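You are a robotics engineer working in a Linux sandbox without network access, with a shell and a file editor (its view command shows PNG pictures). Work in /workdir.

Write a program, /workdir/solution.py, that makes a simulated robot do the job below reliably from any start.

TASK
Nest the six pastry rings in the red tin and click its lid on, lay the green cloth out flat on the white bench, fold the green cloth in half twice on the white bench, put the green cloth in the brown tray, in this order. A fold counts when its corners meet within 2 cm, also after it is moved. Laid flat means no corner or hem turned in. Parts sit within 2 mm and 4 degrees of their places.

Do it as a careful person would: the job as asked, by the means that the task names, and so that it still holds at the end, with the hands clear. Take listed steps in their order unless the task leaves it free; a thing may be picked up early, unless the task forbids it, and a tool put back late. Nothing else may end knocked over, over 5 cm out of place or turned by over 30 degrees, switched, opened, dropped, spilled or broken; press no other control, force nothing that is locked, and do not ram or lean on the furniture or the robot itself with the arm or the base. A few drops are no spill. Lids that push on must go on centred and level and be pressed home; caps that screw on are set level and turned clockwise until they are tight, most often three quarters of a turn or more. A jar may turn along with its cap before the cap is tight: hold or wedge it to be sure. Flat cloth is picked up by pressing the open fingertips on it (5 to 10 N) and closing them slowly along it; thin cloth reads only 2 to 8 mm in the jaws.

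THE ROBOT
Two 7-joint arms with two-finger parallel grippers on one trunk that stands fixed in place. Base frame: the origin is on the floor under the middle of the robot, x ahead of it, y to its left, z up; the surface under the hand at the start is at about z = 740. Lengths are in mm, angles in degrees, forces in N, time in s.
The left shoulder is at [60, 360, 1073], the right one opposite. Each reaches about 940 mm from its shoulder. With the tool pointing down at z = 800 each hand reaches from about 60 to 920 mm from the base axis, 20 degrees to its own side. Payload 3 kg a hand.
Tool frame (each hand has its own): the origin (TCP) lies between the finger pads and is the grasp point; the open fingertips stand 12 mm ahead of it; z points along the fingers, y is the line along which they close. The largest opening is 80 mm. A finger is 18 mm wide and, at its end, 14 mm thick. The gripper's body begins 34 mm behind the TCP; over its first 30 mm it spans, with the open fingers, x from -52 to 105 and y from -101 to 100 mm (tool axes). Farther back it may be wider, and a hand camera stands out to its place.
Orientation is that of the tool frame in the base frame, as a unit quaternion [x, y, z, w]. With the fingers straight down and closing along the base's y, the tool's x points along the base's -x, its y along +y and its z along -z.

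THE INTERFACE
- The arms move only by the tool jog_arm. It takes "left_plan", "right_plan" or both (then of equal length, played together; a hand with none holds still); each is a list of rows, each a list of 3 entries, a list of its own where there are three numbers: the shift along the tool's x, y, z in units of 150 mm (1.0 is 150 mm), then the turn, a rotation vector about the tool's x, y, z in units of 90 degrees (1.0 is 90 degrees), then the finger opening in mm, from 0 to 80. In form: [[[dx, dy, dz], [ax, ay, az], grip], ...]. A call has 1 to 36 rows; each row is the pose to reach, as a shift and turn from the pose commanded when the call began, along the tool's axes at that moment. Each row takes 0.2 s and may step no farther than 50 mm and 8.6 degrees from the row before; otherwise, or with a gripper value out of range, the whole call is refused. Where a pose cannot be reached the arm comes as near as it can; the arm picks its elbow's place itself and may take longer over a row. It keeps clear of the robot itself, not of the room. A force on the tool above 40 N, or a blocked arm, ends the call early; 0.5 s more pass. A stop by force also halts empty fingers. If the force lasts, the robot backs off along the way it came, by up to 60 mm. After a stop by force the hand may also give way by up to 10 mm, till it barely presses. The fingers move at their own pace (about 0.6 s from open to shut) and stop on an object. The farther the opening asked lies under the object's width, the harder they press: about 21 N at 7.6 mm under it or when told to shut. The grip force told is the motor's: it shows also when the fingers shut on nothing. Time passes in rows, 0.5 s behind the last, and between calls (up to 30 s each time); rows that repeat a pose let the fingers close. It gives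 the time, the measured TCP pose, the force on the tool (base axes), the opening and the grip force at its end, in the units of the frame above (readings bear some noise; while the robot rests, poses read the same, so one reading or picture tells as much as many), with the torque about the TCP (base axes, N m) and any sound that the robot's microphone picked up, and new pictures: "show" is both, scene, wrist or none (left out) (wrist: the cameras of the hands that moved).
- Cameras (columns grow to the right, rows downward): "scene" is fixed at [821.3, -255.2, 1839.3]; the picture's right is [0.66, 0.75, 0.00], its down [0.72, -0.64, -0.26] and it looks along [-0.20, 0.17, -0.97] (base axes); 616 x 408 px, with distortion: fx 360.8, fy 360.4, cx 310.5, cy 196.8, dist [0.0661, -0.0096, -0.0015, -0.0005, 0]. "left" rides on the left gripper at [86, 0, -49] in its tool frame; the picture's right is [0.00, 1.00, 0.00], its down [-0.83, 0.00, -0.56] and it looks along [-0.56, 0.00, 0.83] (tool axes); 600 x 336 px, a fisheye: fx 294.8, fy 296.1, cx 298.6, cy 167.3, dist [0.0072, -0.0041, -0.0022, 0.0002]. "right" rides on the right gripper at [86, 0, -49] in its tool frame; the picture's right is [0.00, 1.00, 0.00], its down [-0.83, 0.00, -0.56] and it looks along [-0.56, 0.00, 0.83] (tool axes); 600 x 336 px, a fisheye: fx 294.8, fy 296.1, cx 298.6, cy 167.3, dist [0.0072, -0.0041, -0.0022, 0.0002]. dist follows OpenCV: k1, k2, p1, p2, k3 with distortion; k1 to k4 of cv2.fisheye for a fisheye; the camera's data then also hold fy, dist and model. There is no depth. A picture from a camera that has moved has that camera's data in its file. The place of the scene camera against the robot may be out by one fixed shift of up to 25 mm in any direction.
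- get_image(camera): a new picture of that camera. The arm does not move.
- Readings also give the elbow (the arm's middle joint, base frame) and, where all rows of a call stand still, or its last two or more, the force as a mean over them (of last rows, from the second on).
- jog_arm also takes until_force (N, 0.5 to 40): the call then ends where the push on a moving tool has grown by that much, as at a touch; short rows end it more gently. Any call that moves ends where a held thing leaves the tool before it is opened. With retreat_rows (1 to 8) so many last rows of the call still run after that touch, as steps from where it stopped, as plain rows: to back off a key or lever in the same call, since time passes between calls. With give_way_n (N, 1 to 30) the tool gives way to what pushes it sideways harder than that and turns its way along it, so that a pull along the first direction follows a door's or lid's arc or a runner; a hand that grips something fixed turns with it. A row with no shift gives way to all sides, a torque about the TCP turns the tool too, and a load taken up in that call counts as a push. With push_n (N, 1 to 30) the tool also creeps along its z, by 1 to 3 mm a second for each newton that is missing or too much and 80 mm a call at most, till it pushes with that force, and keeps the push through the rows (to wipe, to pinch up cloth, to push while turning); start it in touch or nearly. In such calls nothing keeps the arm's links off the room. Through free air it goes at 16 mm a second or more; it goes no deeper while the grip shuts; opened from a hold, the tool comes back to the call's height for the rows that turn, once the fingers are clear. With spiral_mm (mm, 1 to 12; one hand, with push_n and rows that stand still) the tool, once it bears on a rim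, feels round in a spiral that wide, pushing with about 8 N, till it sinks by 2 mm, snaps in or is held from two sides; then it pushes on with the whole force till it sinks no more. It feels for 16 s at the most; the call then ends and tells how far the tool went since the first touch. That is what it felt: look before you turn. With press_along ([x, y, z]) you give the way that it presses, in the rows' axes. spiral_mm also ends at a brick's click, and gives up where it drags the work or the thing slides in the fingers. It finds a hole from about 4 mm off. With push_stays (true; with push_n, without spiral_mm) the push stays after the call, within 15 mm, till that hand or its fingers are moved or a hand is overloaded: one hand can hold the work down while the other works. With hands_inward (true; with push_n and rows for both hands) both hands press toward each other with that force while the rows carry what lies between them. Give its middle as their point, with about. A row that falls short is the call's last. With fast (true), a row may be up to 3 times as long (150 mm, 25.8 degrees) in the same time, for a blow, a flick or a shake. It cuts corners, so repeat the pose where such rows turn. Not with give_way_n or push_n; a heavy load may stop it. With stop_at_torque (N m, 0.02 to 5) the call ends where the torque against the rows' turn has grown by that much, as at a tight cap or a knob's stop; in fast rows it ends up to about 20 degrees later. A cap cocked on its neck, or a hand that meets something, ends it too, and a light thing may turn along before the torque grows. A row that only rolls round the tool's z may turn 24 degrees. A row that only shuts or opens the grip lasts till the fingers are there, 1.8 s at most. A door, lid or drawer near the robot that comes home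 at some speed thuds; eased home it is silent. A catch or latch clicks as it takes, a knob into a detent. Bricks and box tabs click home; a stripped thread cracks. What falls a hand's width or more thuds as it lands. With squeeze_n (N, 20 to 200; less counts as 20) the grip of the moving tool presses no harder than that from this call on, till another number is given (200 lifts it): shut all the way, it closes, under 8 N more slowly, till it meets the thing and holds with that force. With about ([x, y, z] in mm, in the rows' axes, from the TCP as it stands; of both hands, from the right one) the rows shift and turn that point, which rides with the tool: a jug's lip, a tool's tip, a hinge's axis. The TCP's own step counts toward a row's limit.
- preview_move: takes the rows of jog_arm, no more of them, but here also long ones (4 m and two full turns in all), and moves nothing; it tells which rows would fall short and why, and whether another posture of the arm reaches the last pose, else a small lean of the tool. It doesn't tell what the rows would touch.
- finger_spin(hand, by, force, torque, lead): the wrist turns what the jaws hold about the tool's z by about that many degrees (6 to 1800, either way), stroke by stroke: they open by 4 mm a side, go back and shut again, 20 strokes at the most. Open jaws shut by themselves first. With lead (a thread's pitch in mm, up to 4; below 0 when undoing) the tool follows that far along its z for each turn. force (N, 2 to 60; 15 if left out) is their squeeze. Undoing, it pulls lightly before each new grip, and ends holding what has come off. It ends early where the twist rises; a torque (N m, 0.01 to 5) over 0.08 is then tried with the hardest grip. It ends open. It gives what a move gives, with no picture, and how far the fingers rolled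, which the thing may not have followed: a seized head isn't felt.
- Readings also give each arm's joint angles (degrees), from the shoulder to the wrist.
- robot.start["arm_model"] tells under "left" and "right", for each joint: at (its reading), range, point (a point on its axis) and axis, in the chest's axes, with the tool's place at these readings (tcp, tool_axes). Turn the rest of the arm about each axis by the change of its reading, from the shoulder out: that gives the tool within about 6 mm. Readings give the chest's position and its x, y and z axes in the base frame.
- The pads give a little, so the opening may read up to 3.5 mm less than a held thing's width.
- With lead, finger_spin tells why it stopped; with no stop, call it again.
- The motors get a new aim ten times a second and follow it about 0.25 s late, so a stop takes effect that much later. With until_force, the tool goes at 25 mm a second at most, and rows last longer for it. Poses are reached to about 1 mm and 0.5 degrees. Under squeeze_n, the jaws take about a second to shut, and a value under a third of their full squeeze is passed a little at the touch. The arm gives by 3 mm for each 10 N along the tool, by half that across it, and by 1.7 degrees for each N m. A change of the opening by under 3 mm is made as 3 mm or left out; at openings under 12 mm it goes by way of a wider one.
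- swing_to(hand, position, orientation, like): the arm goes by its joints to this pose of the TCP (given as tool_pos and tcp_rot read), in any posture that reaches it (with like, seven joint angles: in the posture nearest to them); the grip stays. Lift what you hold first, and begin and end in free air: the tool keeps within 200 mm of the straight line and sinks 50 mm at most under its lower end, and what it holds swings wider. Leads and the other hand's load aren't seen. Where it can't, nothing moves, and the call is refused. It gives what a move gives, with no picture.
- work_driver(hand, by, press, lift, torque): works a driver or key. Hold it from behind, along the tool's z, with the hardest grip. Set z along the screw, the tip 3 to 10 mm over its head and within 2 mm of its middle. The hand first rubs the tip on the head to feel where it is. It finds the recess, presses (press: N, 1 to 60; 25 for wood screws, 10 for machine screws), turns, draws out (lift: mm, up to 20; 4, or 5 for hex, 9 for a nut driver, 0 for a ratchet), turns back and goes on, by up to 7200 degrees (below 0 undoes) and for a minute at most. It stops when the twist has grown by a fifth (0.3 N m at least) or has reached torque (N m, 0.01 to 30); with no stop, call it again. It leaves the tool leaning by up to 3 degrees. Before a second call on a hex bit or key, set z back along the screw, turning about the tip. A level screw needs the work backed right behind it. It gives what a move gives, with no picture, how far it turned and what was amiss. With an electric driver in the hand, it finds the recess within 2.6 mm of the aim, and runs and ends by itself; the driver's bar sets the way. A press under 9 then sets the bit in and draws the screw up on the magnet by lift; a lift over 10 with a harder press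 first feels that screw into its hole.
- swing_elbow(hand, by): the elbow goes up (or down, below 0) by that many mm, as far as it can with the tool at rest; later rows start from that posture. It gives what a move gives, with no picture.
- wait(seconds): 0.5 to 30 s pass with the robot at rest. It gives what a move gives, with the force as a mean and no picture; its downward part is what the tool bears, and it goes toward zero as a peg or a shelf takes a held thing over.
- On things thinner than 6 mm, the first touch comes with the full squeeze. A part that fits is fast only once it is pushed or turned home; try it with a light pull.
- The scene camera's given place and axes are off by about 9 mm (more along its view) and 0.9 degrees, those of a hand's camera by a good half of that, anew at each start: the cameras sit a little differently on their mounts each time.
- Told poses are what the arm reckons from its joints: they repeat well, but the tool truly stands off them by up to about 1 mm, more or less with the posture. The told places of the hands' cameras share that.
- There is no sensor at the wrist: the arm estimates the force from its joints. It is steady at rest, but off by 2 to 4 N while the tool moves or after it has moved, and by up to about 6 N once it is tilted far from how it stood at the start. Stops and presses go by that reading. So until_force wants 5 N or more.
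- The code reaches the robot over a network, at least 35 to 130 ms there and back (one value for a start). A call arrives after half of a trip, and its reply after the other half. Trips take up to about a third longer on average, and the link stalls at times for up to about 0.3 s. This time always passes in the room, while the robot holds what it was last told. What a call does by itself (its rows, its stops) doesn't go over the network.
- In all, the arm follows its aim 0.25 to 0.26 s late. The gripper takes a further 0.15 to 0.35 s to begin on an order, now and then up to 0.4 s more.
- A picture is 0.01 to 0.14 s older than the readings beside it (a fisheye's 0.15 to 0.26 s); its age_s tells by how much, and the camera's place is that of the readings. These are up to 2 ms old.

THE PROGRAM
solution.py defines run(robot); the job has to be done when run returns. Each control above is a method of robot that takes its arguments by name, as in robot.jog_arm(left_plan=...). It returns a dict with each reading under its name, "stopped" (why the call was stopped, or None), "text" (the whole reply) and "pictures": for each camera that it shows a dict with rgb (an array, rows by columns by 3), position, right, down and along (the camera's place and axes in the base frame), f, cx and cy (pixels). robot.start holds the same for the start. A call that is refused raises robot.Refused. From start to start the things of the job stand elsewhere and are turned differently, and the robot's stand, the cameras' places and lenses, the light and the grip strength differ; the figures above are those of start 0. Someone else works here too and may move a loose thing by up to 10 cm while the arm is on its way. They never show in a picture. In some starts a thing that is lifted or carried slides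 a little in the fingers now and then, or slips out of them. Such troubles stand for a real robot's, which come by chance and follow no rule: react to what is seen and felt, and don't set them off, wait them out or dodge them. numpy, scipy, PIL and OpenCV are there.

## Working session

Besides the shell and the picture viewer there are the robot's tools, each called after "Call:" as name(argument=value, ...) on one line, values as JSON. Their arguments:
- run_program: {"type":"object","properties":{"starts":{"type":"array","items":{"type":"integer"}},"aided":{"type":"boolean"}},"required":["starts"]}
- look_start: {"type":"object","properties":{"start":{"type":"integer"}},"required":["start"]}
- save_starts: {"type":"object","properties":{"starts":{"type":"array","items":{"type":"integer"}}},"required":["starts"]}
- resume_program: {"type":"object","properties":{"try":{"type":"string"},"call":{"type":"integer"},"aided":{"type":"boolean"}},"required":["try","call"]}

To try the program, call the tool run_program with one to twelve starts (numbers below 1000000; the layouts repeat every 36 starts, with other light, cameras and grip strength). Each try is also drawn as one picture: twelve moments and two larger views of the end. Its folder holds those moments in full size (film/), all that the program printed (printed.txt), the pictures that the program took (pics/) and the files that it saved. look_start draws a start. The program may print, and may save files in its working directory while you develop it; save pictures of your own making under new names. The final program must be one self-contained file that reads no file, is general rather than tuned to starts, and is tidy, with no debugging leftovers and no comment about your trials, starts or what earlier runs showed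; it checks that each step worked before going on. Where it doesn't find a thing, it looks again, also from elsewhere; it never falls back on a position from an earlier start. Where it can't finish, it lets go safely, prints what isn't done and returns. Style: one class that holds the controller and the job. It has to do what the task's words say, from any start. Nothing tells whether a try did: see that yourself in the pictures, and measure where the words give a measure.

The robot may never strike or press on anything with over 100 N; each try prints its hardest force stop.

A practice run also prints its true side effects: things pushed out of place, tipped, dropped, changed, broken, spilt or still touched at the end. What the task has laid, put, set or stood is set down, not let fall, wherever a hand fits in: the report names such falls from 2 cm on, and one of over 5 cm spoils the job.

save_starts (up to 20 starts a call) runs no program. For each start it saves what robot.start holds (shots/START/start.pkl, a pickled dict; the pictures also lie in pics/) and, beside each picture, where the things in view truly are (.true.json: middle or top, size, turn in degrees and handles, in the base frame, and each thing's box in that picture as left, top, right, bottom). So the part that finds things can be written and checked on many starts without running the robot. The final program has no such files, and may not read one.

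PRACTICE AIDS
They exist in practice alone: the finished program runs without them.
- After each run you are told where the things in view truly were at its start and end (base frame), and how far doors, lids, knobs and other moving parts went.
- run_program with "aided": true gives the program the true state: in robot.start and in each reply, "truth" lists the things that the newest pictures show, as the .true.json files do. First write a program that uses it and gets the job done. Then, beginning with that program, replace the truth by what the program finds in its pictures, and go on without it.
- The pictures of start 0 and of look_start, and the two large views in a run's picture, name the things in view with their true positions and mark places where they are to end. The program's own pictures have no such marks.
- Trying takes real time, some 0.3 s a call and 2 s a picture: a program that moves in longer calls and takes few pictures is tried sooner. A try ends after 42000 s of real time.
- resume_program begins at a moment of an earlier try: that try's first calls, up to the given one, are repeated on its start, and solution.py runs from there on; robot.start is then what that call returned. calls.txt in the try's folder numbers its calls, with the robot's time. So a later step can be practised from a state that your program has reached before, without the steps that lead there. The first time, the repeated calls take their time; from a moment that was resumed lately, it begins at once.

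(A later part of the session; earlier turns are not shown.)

```bash
cd /workdir && wc -l src/*.py && cat build.sh && cat src/10_head.py
```

```text
   449 src/10_head.py
   273 src/20_cloth_vision.py
   186 src/30_control.py
   432 src/40_rings.py
    90 src/50_room.py
   395 src/60_cloth.py
   201 src/70_fold.py
    30 src/80_job.py
     4 src/90_run.py
  2060 total
#!/bin/bash
cd /workdir
if [ -n "$1" ]; then cat src/[1-8]*.py dev/dev.py "$@" > solution.py; else cat src/*.py > solution.py; fi
python3 -m py_compile solution.py && date
"""Nest the pastry rings, close the tin, then spread, fold and stow the cloth.

Lengths are in mm and angles in degrees, in the robot's base frame.  A pose is
[x, y, z, yaw, tilt, roll]: all angles zero is the tool pointing down with its
camera on the robot's side, and a positive tilt raises the camera's side.
"""
from collections import namedtuple
from contextlib import suppress
from itertools import combinations
from types import SimpleNamespace

import cv2
import numpy as np
from scipy.ndimage import gaussian_filter1d, minimum_filter1d
from scipy.optimize import least_squares
from scipy.spatial.transform import Rotation

LEFT, RIGHT = "left", "right"
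HANDS = (LEFT, RIGHT)
SIDE = {LEFT: 1, RIGHT: -1}
OTHER = {LEFT: RIGHT, RIGHT: LEFT}
DOWN = np.diag([-1.0, 1.0, -1.0])
UP = np.array([0.0, 0.0, 1.0])

BENCH_Z = 740.0
TIP = 12.0                  # fingertips ahead of the TCP
CAMERA = np.array([86.0, 0.0, -49.0])       # a hand's camera, in its tool frame
TILTS = (0, 10, 19, 27)     # a leaning hand reaches farther
TIN_FLOOR = 3.0
LID_SEAT = 10.0             # the closed lid's lower edge above the bench
KNOB_TOP = 49.0
KNOB = 22.0
PATIENCE = 3000.0           # s, after which no new attempt at the cloth is begun
DEEPEST = 555.0             # how far beyond the bench's near edge a hand stays clear of the wall
SAFE_Z = 880.0              # a hand at this height clears all that lies on the bench

LENGTH, BREADTH = 490.0, 350.0      # of the cloth
DIAGONAL = float(np.hypot(LENGTH, BREADTH))
PRESS_Z = BENCH_Z + TIP     # the TCP when the fingertips touch the bench
CORNER_GRIPS = ((34.0, 46.0), (42.0, 60.0), (56.0, 76.0))   # distances from a corner's tip, and openings
CORNER_DEPTH, CORNER_OPENING = CORNER_GRIPS[0]
INSET = CORNER_DEPTH / np.sqrt(2)       # how far a pinch at a corner is from its hems
RUN_UP = 95.0               # how far the hands go while the end of a hanging cloth lands
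LAYER = 2.0                 # the height that a layer of cloth adds
LEAST_GAP = 1.3             # between fingers that hold cloth
SCOOP_PIN = (28.0, 30.0)    # where the folded cloth is pinned, from its far side and from its right side
TRAY = (320.0, 250.0)
TRAY_FLOOR_Z, TRAY_RIM_Z = BENCH_Z + 4, BENCH_Z + 30

CELL = 2.0                  # maps of the bench: rows along x, columns along y
MAP_ORIGIN = np.array([150.0, -760.0])
MAP_SHAPE = (460, 720)

# Hue range and least saturation of each colour, after white balance.
COLOURS = {
    "teal": (168, 205, 0.25), "pink": (322, 352, 0.22), "orange": (11, 29, 0.42),
    "yellow": (33, 58, 0.30), "green": (95, 134, 0.20), "purple": (245, 290, 0.20),
    "red": (349, 372, 0.26), "brown": (0, 34, 0.19), "cloth": (115, 166, 0.17),
}
# Colour, radius and height of the round things; for the tin, of its red band.
ROUND = {
    "teal": ("teal", 11.4, 30.0), "pink": ("pink", 14.8, 30.0),
    "orange": ("orange", 18.3, 30.0), "yellow": ("yellow", 21.8, 30.0),
    "green": ("green", 25.3, 30.0), "purple": ("purple", 28.8, 30.0),
    "lid": ("red", 36.4, 28.4), "tin": ("red", 36.1, 10.3),
}
RINGS = ("teal", "pink", "orange", "yellow", "green", "purple")

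# Both hands at once: their middle, the heading of the line from the right hand to the left,
# their distance, how far each is turned toward the other, and how far both lean about the line.
Pair = namedtuple("Pair", "x y z line span left_toe right_toe pitch", defaults=(90.0, 90.0, 0.0))


class Failed(Exception):
    """A step of the job could not be done."""


# ---------------------------------------------------------------- geometry

def unit(v):
    v = np.asarray(v, float)
    return v / np.maximum(np.linalg.norm(v, axis=-1, keepdims=True), 1e-9)


def heading(v):
    return float(np.degrees(np.arctan2(v[1], v[0])))


def direction(angle):
    return np.array([np.cos(np.radians(angle)), np.sin(np.radians(angle))])


def across(v):
    """The plane vector v turned a quarter turn to the left."""
    return np.array([-v[1], v[0]])


def wrap(angle, period=360.0):
    return (angle + period / 2) % period - period / 2


def pose_at(xy, z, yaw=0.0, tilt=0.0, roll=0.0):
    return np.array([xy[0], xy[1], z, yaw, tilt, roll], float)


def raised(pose, z):
    return np.r_[pose[:2], z, pose[3:]]


def shifted(pose, by):
    return pose + np.r_[by, np.zeros(6 - len(by))]


def tool_axes(pose):
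    """The tool's axes in the base frame, as columns."""
    (sa, sb, sc), (ca, cb, cc) = np.sin(np.radians(pose[3:])), np.cos(np.radians(pose[3:]))
    return np.array([[ca * cb, ca * sb * sc - sa * cc, ca * sb * cc + sa * sc],
                     [sa * cb, sa * sb * sc + ca * cc, sa * sb * cc - ca * sc],
                     [-sb, cb * sc, cb * cc]]) @ DOWN


def turned(pose, pivot, angle):
    """A pose leaned by an angle about a level axis through its TCP."""
    turn = Rotation.from_rotvec(np.r_[pivot, 0.0] * angle, degrees=True).as_matrix()
    yaw, tilt, roll = Rotation.from_matrix(turn @ tool_axes(pose) @ DOWN).as_euler("ZYX", degrees=True)
    return np.r_[pose[:3], pose[3] + wrap(yaw - pose[3]), tilt, roll]


def underside(pose):
    """The height of the lowest corner of the gripper's body."""
    body = np.array([[x, y, -34.0] for x in (-52, 105) for y in (-100, 100)])
    return pose[2] + (body @ tool_axes(pose)[2]).min()


# ---------------------------------------------------------------- pictures

def lens_angle(shot, theta):
    k, t2 = shot.dist, theta * theta
    return theta * (1 + t2 * (k[0] + t2 * (k[1] + t2 * (k[2] + t2 * k[3]))))


def project(shot, points):
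    """Pixels at which a hand camera sees points."""
    local = (np.asarray(points, float) - shot.eye) @ shot.axes.T
    radial = np.maximum(np.hypot(local[..., 0], local[..., 1]), 1e-9)
    scale = lens_angle(shot, np.minimum(np.arctan2(radial, local[..., 2]), 1.6)) / radial
    return local[..., :2] * scale[..., None] * shot.focal + shot.centre


def unproject(shot, pixels, z):
    """Where the rays through pixels meet the level z."""
    plane = (np.asarray(pixels, float) - shot.centre) / shot.focal
    seen = np.maximum(np.linalg.norm(plane, axis=-1), 1e-9)
    theta = seen
    for _ in range(4):
        theta = theta + seen - lens_angle(shot, theta)
    rays = np.concatenate([plane * (np.sin(theta) / seen)[..., None],
                           np.cos(theta)[..., None]], axis=-1) @ shot.axes
    return shot.eye + rays * ((z - shot.eye[2]) / np.minimum(rays[..., 2:], -1e-3))


def sample(image, pixels, outside=0.0):
    """An image's values at pixels, interpolated."""
    flat = np.asarray(pixels, np.float32).reshape(-1, 2)
    rows = np.resize(flat, (-(-len(flat) // 512), 512, 2))
    values = cv2.remap(image, rows, None, cv2.INTER_LINEAR,
                       borderMode=cv2.BORDER_CONSTANT, borderValue=outside)
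    return values.ravel()[:len(flat)].reshape(np.shape(pixels)[:-1])


def correct_mount(shot, offset):
    """Applies a calibration: the mount's shift and turn, and how far blur moves an edge."""
    shot.eye = shot.told_eye + offset[:3] @ shot.told_axes
    shot.axes = Rotation.from_rotvec(offset[3:6], degrees=True).as_matrix() @ shot.told_axes
    shot.fringe = offset[6]


def bench_tint(rgb):
    """The colour cast of a picture that shows mostly bench."""
    pixels = rgb[20:240:4, 60:-60:4].reshape(-1, 3).astype(np.float32) + 1
    pixels = pixels[pixels.mean(axis=1) > np.percentile(pixels.mean(axis=1), 55)]
    return np.median(pixels / pixels.mean(axis=1, keepdims=True), axis=0)


def make_shot(picture, hand, pose, gap, tint, offset):
    """A hand camera's picture, white-balanced, with its geometry and blind spots."""
    rgb = cv2.GaussianBlur(picture["rgb"].astype(np.float32), (0, 0), 0.7) / tint
    hsv = cv2.cvtColor((rgb / 255).astype(np.float32), cv2.COLOR_RGB2HSV)
    light = (picture["rgb"] / (255 * tint)).astype(np.float32) ** 2.2
    shot = SimpleNamespace(
        purity=cv2.GaussianBlur(np.ptp(light, axis=2), (0, 0), 0.7) * 400,
        hand=hand, pose=pose, hue=hsv[..., 0], saturation=hsv[..., 1],
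        chroma=np.ptp(rgb, axis=2).astype(np.float32), grey=rgb.mean(axis=2).astype(np.float32),
        told_eye=np.array(picture["position"], float),
        told_axes=np.array([picture["right"], picture["down"], picture["along"]], float),
        focal=np.array([picture["f"], picture["fy"]]), dist=picture["dist"],
        centre=np.array([picture["cx"], picture["cy"]]), masks={}, lookups={})
    correct_mount(shot, offset)
    blind = np.zeros(shot.hue.shape, np.uint8)
    for side in (-1, 1):
        finger = np.array([[x, side * (gap / 2 + y), z] for x in (-11, 11)
                           for y, z in ((0, 13), (15, 13), (0, -14), (20, -6), (42, -34))])
        hull = cv2.convexHull(project(shot, pose[:3] + finger @ tool_axes(pose).T).astype(np.int32))
        cv2.fillConvexPoly(blind, hull, 1)
    blind = cv2.dilate(blind, np.ones((3, 3), np.uint8), iterations=5 if offset.any() else 16)
    rows, columns = np.indices(blind.shape)
    blind[np.hypot(columns - shot.centre[0], rows - shot.centre[1]) > 305] = 1
    shot.visible = (1 - blind).astype(np.float32)
    return shot


def colour_mask(shot, colour):
    if colour not in shot.masks:
        low, high, saturation = COLOURS[colour]
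        mask = ((shot.hue - low) % 360 < high - low) & (shot.saturation > saturation)
        shot.masks[colour] = (mask & (shot.chroma > 5)).astype(np.float32)
    return shot.masks[colour]


def to_cells(xy):
    """Map pixels (column, row) of places on the bench."""
    return ((np.asarray(xy)[..., :2] - MAP_ORIGIN) / CELL)[..., ::-1]


def to_bench(cells):
    return np.asarray(cells, float)[..., ::-1] * CELL + MAP_ORIGIN


def map_of(shot, image, z=BENCH_Z + 2):
    """An image of a shot, laid out on the bench's map."""
    if z not in shot.lookups:
        xy = to_bench(np.indices(MAP_SHAPE)[::-1].transpose(1, 2, 0))
        shot.lookups[z] = project(shot, np.dstack([xy, np.full(MAP_SHAPE, z)])).astype(np.float32)
    return cv2.remap(image, shot.lookups[z], None, cv2.INTER_LINEAR)


def disc(size):
    return cv2.getStructuringElement(cv2.MORPH_ELLIPSE, (size, size))


# ---------------------------------------------------------------- round things

def label(name):
    return name + " ring" if name in RINGS else name


def width(name):
    """How wide a thing is where it is held."""
    return KNOB if name == "lid" else 2 * ROUND[name][1]


def hold_height(name):
    """The TCP above the foot of a held thing."""
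    return 47.0 if name == "lid" else 32.0


def close_views(grasp):
    """Poses above a grasp, to either side, from which the camera sees the thing's wall well."""
    axes = tool_axes(grasp)
    behind = np.linalg.norm((axes @ CAMERA)[:2])
    aside = np.sqrt(max(0.0, (84 + 1.2 * grasp[4]) ** 2 - behind ** 2))
    return [shifted(grasp, side * axes[:, 1] + 48 * UP) for side in {-aside, aside}]


def sight(shot, point):
    """The level direction in which a camera sees a point."""
    return unit((point - shot.eye) * [1, 1, 0])


def cross_bearings(shots, readings, point=None):
    """A vector, and the error along the line of sight that its readings in several shots share."""
    sights = [sight(shot, readings[0] if point is None else point) for shot in shots]
    terms = np.vstack([np.c_[np.eye(3), along] for along in sights])
    solution = np.linalg.lstsq(terms, np.ravel(readings), rcond=None)[0]
    return np.r_[solution[:2], readings[0][2]], solution[3]


def outline(shot, name, foot, axis=UP):
    """Points on a round thing's silhouette, from its foot, and their normals in the picture."""
    _, radius, height = ROUND[name]
    first = unit(np.cross(axis, [0.3, 1.0, 0.7]))
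    angles = np.linspace(0, 2 * np.pi, 64, endpoint=False)[:, None]
    radial = np.cos(angles) * first + np.sin(angles) * np.cross(axis, first)
    view = shot.eye - foot
    along = view @ axis
    facing = radial @ view > radius
    on_foot = facing if along > 0 else ~facing
    on_top = ~facing if along > height else facing
    if 0 < along <= height:
        on_foot = on_top = facing
    if name == "tin":
        on_top = np.zeros_like(facing)
    nested = name in RINGS and abs(foot[2] - BENCH_Z - TIN_FLOOR) < 1e-6
    if nested:                              # the tin hides the lower part of the wall
        on_foot = np.zeros_like(facing)
    points = [radial[on_foot] * radius, radial[on_top] * radius + axis * height]
    tangents = [np.cross(axis, radial[on_foot]), np.cross(axis, radial[on_top])]
    level = view - along * axis
    if np.linalg.norm(level) > radius + 1:
        cosine = radius / np.linalg.norm(level)
        steps = np.arange(17.5 if nested else 2.5, height - 1, 3.0)[:, None]
        for side in (-1, 1):
            edge = cosine * unit(level) + side * np.sqrt(1 - cosine ** 2) * np.cross(axis, unit(level))
            points.append(edge * radius + steps * axis)
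            tangents.append(np.tile(axis, (len(steps), 1)))
    points, tangents = np.vstack(points), np.vstack(tangents)
    pixels = project(shot, foot + points)
    normals = unit(project(shot, foot + points + 0.2 * tangents) - pixels)[:, ::-1] * [1, -1]
    outward = pixels - project(shot, foot + axis * height / 2)
    return points, normals * np.sign((normals * outward).sum(axis=1))[:, None]


def find_edges(shot, name, foot, axis=UP, reach=4.0):
    """Pairs a thing's silhouette with the edges of its colour in the picture."""
    points, normals = outline(shot, name, foot, axis)
    if len(points) < 8:
        return SimpleNamespace(points=points[:0], normals=normals[:0], pixels=normals[:0], seen=0)
    pixels = project(shot, foot + points)
    steps = np.arange(-reach - 3, reach + 3.1, 0.5)
    lines = pixels[:, None] + steps[:, None] * normals[:, None]
    seen = sample(shot.visible, lines[:, [len(steps) // 2 - 6, len(steps) // 2 + 6]]).min(axis=1) > 0.9
    total = np.cumsum(sample(colour_mask(shot, ROUND[name][0]), lines), axis=1)
    drop = (2 * total[:, 4:-4] - total[:, :-8] - total[:, 8:]) / 4
    best = np.argmax(drop - 0.02 * np.abs(steps[4:-4]), axis=1)
    rows = np.arange(len(points))
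    chroma = sample(shot.purity, lines)
    window = np.clip(best[:, None] + np.arange(-1, 9), 0, len(steps) - 2)
    fall = np.maximum(chroma[rows[:, None], window] - chroma[rows[:, None], window + 1], 0) ** 2
    shift = ((steps[window] + 0.25) * fall).sum(axis=1) / np.maximum(fall.sum(axis=1), 1e-6)
    found = pixels + shift[:, None] * normals
    good = seen & (drop[rows, best] > 0.5) & (fall.sum(axis=1) > 0.02) & (sample(shot.visible, found) > 0.9)
    return SimpleNamespace(points=points[good], normals=normals[good], pixels=found[good],
                           seen=int(seen.sum()))


def edge_errors(shot, edges, foot, turn=None):
    points = edges.points if turn is None else edges.points @ turn.T
    return ((project(shot, foot + points) - edges.pixels) * edges.normals).sum(axis=1) + shot.fringe


def fit_round(shot, name, foot, shifts=np.eye(3)[:2], axis=UP, hinges=(), reaches=(6, 3, 2)):
    """Fits a round thing's silhouette; it may shift along `shifts` and turn about `hinges`."""
    foot, count = np.array(foot, float), len(shifts)
    hinges = np.reshape(hinges, (-1, 3))
    # The last unknown swells the silhouette: light and shade move a colour's edge a little.
    stiffness = np.r_[np.full(count + len(hinges), 0.03), 4.0 if count == 3 or name == "tin" else 0.8]

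    def turn(x):
        return Rotation.from_rotvec(x[count:-1] @ hinges, degrees=True).as_matrix()

    def errors(x):
        return np.r_[edge_errors(shot, edges, foot + x[:count] @ shifts, turn(x)) + x[-1], stiffness * x]

    for reach in reaches:
        edges = find_edges(shot, name, foot, axis, reach)
        if len(edges.points) < 10:
            return SimpleNamespace(foot=foot, axis=axis, match=0.0, count=0)
        result = least_squares(errors, np.zeros(len(stiffness)), loss="soft_l1", f_scale=0.4, max_nfev=15)
        foot, axis = foot + result.x[:count] @ shifts, turn(result.x) @ axis
    pixel = np.linalg.norm(foot - shot.eye) / shot.focal[0]
    close = int((np.abs(result.fun[:len(edges.points)]) < max(1.1, 0.55 / pixel)).sum())
    match = close / max(edges.seen, 24) if abs(result.x[-1]) < 1.3 + 0.7 / pixel else 0.0
    return SimpleNamespace(foot=foot, axis=axis, match=match, count=close)


def detect_round(shot, name, z=BENCH_Z):
    """Fits of an upright round thing at the patches of its colour, the best first."""
    colour, radius, height = ROUND[name]
    mask = colour_mask(shot, colour)
    patches = cv2.dilate((mask * shot.visible).astype(np.uint8), np.ones((3, 3), np.uint8))
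    _, _, stats, centres = cv2.connectedComponentsWithStats(patches)
    span = np.linspace(-1, 1, 21) * (radius + 15)
    grid = np.stack(np.meshgrid(span, span, [0.0]), axis=-1).reshape(-1, 3)
    fits = []
    for index in 1 + np.argsort(-stats[1:, cv2.CC_STAT_AREA])[:5]:
        guess = np.r_[unproject(shot, centres[index], z + height / 2)[:2], z]
        if stats[index, cv2.CC_STAT_AREA] < 30 or np.linalg.norm(guess - shot.eye) > 850:
            continue
        points, normals = outline(shot, name, guess)
        if len(points) < 8:
            continue
        pixels = project(shot, guess + grid[:, None] + points[::2])
        margin = max(1.2, 0.6 * (span[1] - span[0]) * shot.focal[0] / np.linalg.norm(guess - shot.eye))
        score = (sample(mask, pixels - margin * normals[::2])
                 * (1 - sample(mask, pixels + margin * normals[::2], 1.0))).sum(axis=1)
        fit = fit_round(shot, name, guess + grid[np.argmax(score)], reaches=(3 * margin + 2, 3, 2))
        if name == "tin" and sample(mask, project(shot, fit.foot + 20 * UP)) > 0.5:
            continue
        if fit.match > 0.45:
            fits.append(fit)
    return sorted(fits, key=lambda fit: -fit.match)


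def best_supported(fits):
    """Of fits from several pictures, the one that most agree with; None if there are none."""
    return max(fits, default=None, key=lambda fit: fit.match + sum(
        other.match * other.count for other in fits if np.linalg.norm(other.foot - fit.foot) < 20))


def detect_lying(shot, name):
    """The best fit of a ring that lies on its side, or None."""
    colour, radius, height = ROUND[name]
    mask = (colour_mask(shot, colour) * shot.visible).astype(np.uint8)
    _, _, stats, centres = cv2.connectedComponentsWithStats(cv2.dilate(mask, np.ones((5, 5), np.uint8)))
    fits = []
    for index in 1 + np.argsort(-stats[1:, cv2.CC_STAT_AREA])[:2]:
        middle = unproject(shot, centres[index], BENCH_Z + radius)
        if stats[index, cv2.CC_STAT_AREA] > 80 and np.linalg.norm(middle - shot.eye) < 600:
            for angle in range(0, 180, 20):
                axis = np.r_[direction(angle), 0.0]
                fits.append(fit_round(shot, name, middle - axis * height / 2, axis=axis, hinges=[UP],
                                      reaches=(12, 6, 3, 2)))
    return max((fit for fit in fits if fit.match > 0.65), key=lambda fit: fit.match, default=None)


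def hide_round(shot, name, foot, axis):
    """Marks what a round thing covers in a picture as not visible."""
    hull = cv2.convexHull(project(shot, foot + outline(shot, name, foot, axis)[0]).astype(np.int32))
    cv2.fillConvexPoly(shot.visible, hull, 0.0)
    cv2.polylines(shot.visible, [hull], True, 0.0, 5)


def adjust_mounts(shots, places, offsets):
    """Refines the cameras' mounts and the things' places together, from many views."""
    names, hands = list(places), sorted({shot.hand for shot in shots})
    prior = np.tile([0.1] * 3 + [1.0] * 4, len(hands))
    x = np.r_[np.ravel([offsets[hand] for hand in hands]), np.ravel([places[n][:2] for n in names])]

    def unpack(x):
        mounts = dict(zip(hands, x[:len(prior)].reshape(-1, 7)))
        for shot in shots:
            correct_mount(shot, mounts[shot.hand])
        return mounts, {n: np.r_[xy, BENCH_Z] for n, xy in zip(names, x[len(prior):].reshape(-1, 2))}

    def errors(x):
        feet = unpack(x)[1]
        return np.concatenate([edge_errors(shot, edges, feet[name]) for shot, name, edges in pairs]
                              + [prior * x[:len(prior)], 0.01 * (x - first)])

    for slack in (25, 6):
        feet, pairs, first = unpack(x)[1], [], x.copy()
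        for shot in shots:
            for name in names:
                fit = fit_round(shot, name, feet[name], reaches=(12, 4, 2))
                if fit.match > 0.6 and name != "tin" and np.linalg.norm(fit.foot - feet[name]) < slack:
                    pairs.append((shot, name, find_edges(shot, name, fit.foot, reach=2)))
        result = least_squares(errors, x, loss="soft_l1", f_scale=0.5, max_nfev=30, x_scale="jac")
        x = result.x
    return unpack(x)
```

```bash
cd /workdir && cat src/70_fold.py
```

```text
    # ------------------------------------------------------------ folding and stowing the cloth

    def end_poses(self, tips, line, depths=None):
        """Poses on the bench at the corners of an end of the cloth, which lies ahead of this line."""
        return {hand: self.corner_pose(hand, SimpleNamespace(tip=tips[hand], inward=inward(line, hand)),
                                       depths[hand] if depths else CORNER_DEPTH) for hand in HANDS}

    def hem_poses(self, tips, line, forward, inside):
        """Poses on the bench that close square to a hem, so far ahead of it and so far inside its ends."""
        return {hand: pose_at(tips[hand] + forward * direction(line - 90) + inside * inward(line, hand, 90),
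                              PRESS_Z, line - 90 - SIDE[hand] * 90, -8) for hand in HANDS}

    def can_fold(self, points):
        """Whether the flat cloth lies so that both hands can take its left end."""
        tips, line = rear_corners(points, 0.0)
        return np.linalg.norm(tips[LEFT] - tips[RIGHT]) < BREADTH + 40 and all(
            self.slack(hand, pose) > 0 and self.is_free(pose[:2]) for hand, pose in self.end_poses(tips, line).items())

    def take_end(self, points):
        """Pinches the left end of the flat cloth at both corners and lifts it a little.

        Gives the hands' span, and how far from its tip each holds its corner.
        """
        def seen(shot):
            return corner_near(shot, tips[shot.hand], inward(line, shot.hand), 30).tip

        tips, line = rear_corners(points, 0.0)
        tips = {hand: seen(shot) for hand, shot in self.hover(self.end_poses(tips, line), points, CORNER_OPENING).items()}
        line, depths = pair_between(tips[LEFT], tips[RIGHT], line).line, dict.fromkeys(HANDS, CORNER_DEPTH)
        poses = self.end_poses(tips, line)
        with suppress(Failed):
            self.pinch(poses)
        for hand in HANDS:
            if hand not in self.holding():
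                tip = seen(self.look_from(hand, raised(poses[hand], 840), z=840))
                depths[hand] = self.pinch_corner(hand, SimpleNamespace(tip=tip, inward=inward(line, hand)), CORNER_GRIPS[1:])
        grasp = self.as_held(Pair(0, 0, 0, line, 0, 45.0, 45.0))
        self.carry_cloth(ahead(grasp._replace(span=grasp.span - 5), 15, PRESS_Z + 60), speed=100)
        return grasp.span - 5, depths

    def fold_first(self, points):
        """Hangs the flat cloth from its left end, lays the other end down and brings the held one over it.

        The held corners stay the same side up throughout, so that they come to lie flat.  The upper
        layer is set a little toward the robot, as it will take the shorter way round the second fold.
        """
        span, depths = self.take_end(points)
        farther = max(self.near_edge - 420, 0)          # farther off, the arms keep apart only more to the right
        hem = Pair(590 + farther, 155 - 1.2 * farther, 0.0, 0.0, span)
        hang, half = LENGTH - 42, LENGTH / 2
        self.carry_cloth(ahead(hem, -75, BENCH_Z + hang + 45), speed=170, dwell=5)
        self.carry_cloth(ahead(hem, -75, BENCH_Z + hang + 23), ahead(hem, 90, BENCH_Z + hang - 44),
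                         ahead(hem, half + 20, BENCH_Z + hang - half + 30), speed=120, dwell=3)
        tips = {hand: ahead(hem, -35, 0)[:2] - BREADTH / 2 * inward(hem.line, hand, 90) for hand in HANDS}

        def seen(hand, reach):
            return corner_near(self.shoot(hand), tips[hand], inward(hem.line, hand), reach, BENCH_Z + 3).tip

        def approach(*steps, **options):
            line = pair_between(tips[LEFT], tips[RIGHT], hem.line).line
            forward = direction(line - 90)
            poses = self.end_poses({hand: tips[hand] + 3 * forward - 7 * direction(line) for hand in HANDS}, line, depths)
            apart = (poses[LEFT] - poses[RIGHT])[:2]
            excess = max(0.0, np.linalg.norm(apart) - hem.span - 1) * unit(apart)
            paths = {hand: [shifted(pose, np.r_[distance * forward - SIDE[hand] * excess / 2, height, -SIDE[hand] * toe])
                            for distance, height, toe in steps] for hand, pose in poses.items()}
            self.check_hold(HANDS, self.move({hand: [self.lean(hand, pose) if pose[2] > 810 else pose for pose in path]
                                              for hand, path in paths.items()}, **options))

        error, run = seen(RIGHT, 80) - tips[RIGHT], half - INSET - 5
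        tips = {hand: tips[hand] + error for hand in HANDS}
        approach((run, run + 5, 45), (run / 2, run / 2 + 12, 22), (15, 38, 0), speed=100, dwell=3)
        tips = {hand: seen(hand, 70) for hand in HANDS}
        approach((2, 26, 0), (0, 13, 0), speed=50, dwell=1)
        approach((0, 10, 0), dwell=1)
        self.cloth = np.array(ahead(hem, half / 2 - 35, 0)[:2])
        self.smooth_corners(LAYER, 8)

    def seen_ends(self, shots, tips, line, way, reach):
        """The corners of the folded cloth's near (1) or far (-1) side; the right one, on the first crease, stands higher."""
        found = {}
        for hand, shot in shots.items():
            with suppress(Failed):
                found[hand] = corner_near(shot, tips[hand], inward(line, hand, 90 - 45 * way), reach,
                                          BENCH_Z + (3 if hand == LEFT else 8)).tip
        if not found:
            raise Failed("the corners of the cloth are not where they should be")
        shift = np.mean([found[hand] - tips[hand] for hand in found], axis=0)
        return {hand: found.get(hand, tips[hand] + shift) for hand in HANDS}

    def far_side(self, points):
        """The far corners of the folded cloth, and the heading of the line between them."""
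        tips, line = rear_corners(points, 270.0)
        return {hand: tips[OTHER[hand]] for hand in HANDS}, line - 180

    def fold_second(self, points):
        """Turns the far half of the halved cloth over onto the near half, like a page, and irons its hem open."""
        (far, line), base = self.far_side(points), rear_corners(points, 90.0)[0]
        line = heading(sum(far[hand] - base[hand] for hand in HANDS)) + 90
        back = direction(line + 90)
        shots = self.hover(self.hem_poses(far, line, -48, 18), points, 64.0)
        taking = self.hem_poses(self.seen_ends(shots, far, line, -1, 25), line, -48, 18)
        self.pinch(taking, dict.fromkeys(HANDS, back))
        start = {hand: self.pose(hand)[:2] for hand in HANDS}
        for steps in (((0.15, 34), (0.5, 72), (0.8, 44)), ((0.97, 24),), ((1.0, 20),)):
            ends = self.hem_poses(base, line, 78, 16)
            self.check_hold(HANDS, self.move(
                {hand: [pose_at(start[hand] + share * (end[:2] - start[hand]), PRESS_Z + height, *end[3:])
                        for share, height in steps] for hand, end in ends.items()}, speed=80, dwell=3))
            if steps[-1][0] < 1:
                base = self.seen_ends({LEFT: self.shoot(LEFT)}, base, line, 1, 45)
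        self.fingers(HANDS, 15, 30, 40, 40)
        self.lift_hands(HANDS, 50)
        for inside in (130, 85):
            self.iron(self.hem_poses(base, line, inside, 26), back)
        self.cloth = sum(base.values()) / 2 - BREADTH / 4 * back

    def fold_cloth(self):
        """Spreads the cloth and folds it twice, anew if a fold turns out badly; gives its outline."""
        folds = 0
        while self.state["clock"] < PATIENCE + 200:
            try:
                points = self.see_cloth() if folds else self.spread()
                if folds and not lies_folded(points, folds):
                    folds = 0
                elif folds == 2:
                    return points
                else:
                    (self.fold_second if folds else self.fold_first)(points)
                    folds += 1
            except Failed:
                if self.state["clock"] > PATIENCE:
                    raise
                self.put_down()
        raise Failed("the folds do not come out even")

    def scoop(self, tip, line):
        """With the right hand, pins the folded cloth near its closed corner and pushes the far crease up against the pin."""
        back, opening, pitches = direction(line + 90), 46.0, (4.0, 15.0)

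        def pin(pose, gap):
            return pose[:3] + tool_axes(pose) @ [0, max(gap, 4) / 2, TIP]

        def over(tip):
            return pose_at(tip + (SCOOP_PIN[0] - opening / 2) * back + SCOOP_PIN[1] * direction(line), PRESS_Z, line)

        self.grip[RIGHT] = opening
        shot = self.look_from(RIGHT, self.lean(RIGHT, raised(over(tip), 840)))
        tip = corner_near(shot, tip, inward(line, RIGHT, 135), 30, BENCH_Z + 8).tip
        self.touch_down({RIGHT: turned(over(tip), direction(line), pitches[0])})
        here, plan = self.pose(RIGHT), []
        gaps = [opening] * 3 + [*np.linspace(opening, 0, 13), 0.0, 0.0]
        for gap, before in zip(gaps, [opening] + gaps):
            pose = turned(here, direction(line), np.interp(gap, [6, opening], pitches[::-1]) - pitches[0])
            plan.append(self.rows(RIGHT, [shifted(pose, pin(here, opening) - pin(pose, before))])[0][:2] + [float(gap)])
        self.jog({RIGHT: plan}, push_n=10)
        self.grip[RIGHT] = 0.0
        self.check_hold([RIGHT], not self.state["stopped"])

    def draw_in(self, points):
        """Takes the folded cloth at its closed corner, where all layers hang together, and draws it over the tray's rim."""
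        tips, line = self.far_side(points)
        self.scoop(tips[RIGHT], line)
        start = self.pose(RIGHT)[:2]
        end = self.tray.middle + closed_corner(self.tray.axis)
        for steps in (((0.03, 70), (0.4, 70)), ((0.7, 66), (0.9, 40), (1.0, 15))):
            path = [self.lean(RIGHT, pose_at(start + share * (end - start), PRESS_Z + height, self.tray.axis))
                    for share, height in steps]
            self.check_hold([RIGHT], self.go(RIGHT, *path, speed=70))
        self.cloth = self.tray.middle

    def free_right_hand(self):
        self.fingers([RIGHT], 14, 26, 26)
        self.go(RIGHT, shifted(self.pose(RIGHT), np.r_[10 * direction(self.tray.axis - 90), 8]), speed=40)
        self.lift_hands([RIGHT])

    def stow(self, points):
        """Sets the tray corner to corner with the folded cloth and draws that into it."""
        for _ in range(5):
            middle, line = fit_rectangle(points).middle, self.far_side(points)[1]
            if max(depth_in(self.tray.corners, xy) for xy in points) < 0:
                self.slide_tray(middle + 3.4 * closed_corner(line), line)
                points = self.see_cloth()
            with suppress(Failed):
                self.draw_in(points)
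            self.free_right_hand()
            points = self.see_cloth(330, TRAY_FLOOR_Z + 5)
            if not measures(fit_rectangle(points, snap=0), LENGTH / 2 - 9, BREADTH / 2, 30):
                break
            if min(depth_in(self.tray.corners, xy) for xy in points) > 3:
                return
        raise Failed("the cloth does not come to lie neatly in the tray")

    def cloth_to_tray(self):
        """Folds the cloth and puts it in the tray; begins again if it comes undone on the way."""
        for _ in range(2):
            with suppress(Failed):
                return self.stow(self.fold_cloth())
            self.slide_tray(*self.tray_home)
        return self.stow(self.fold_cloth())
```

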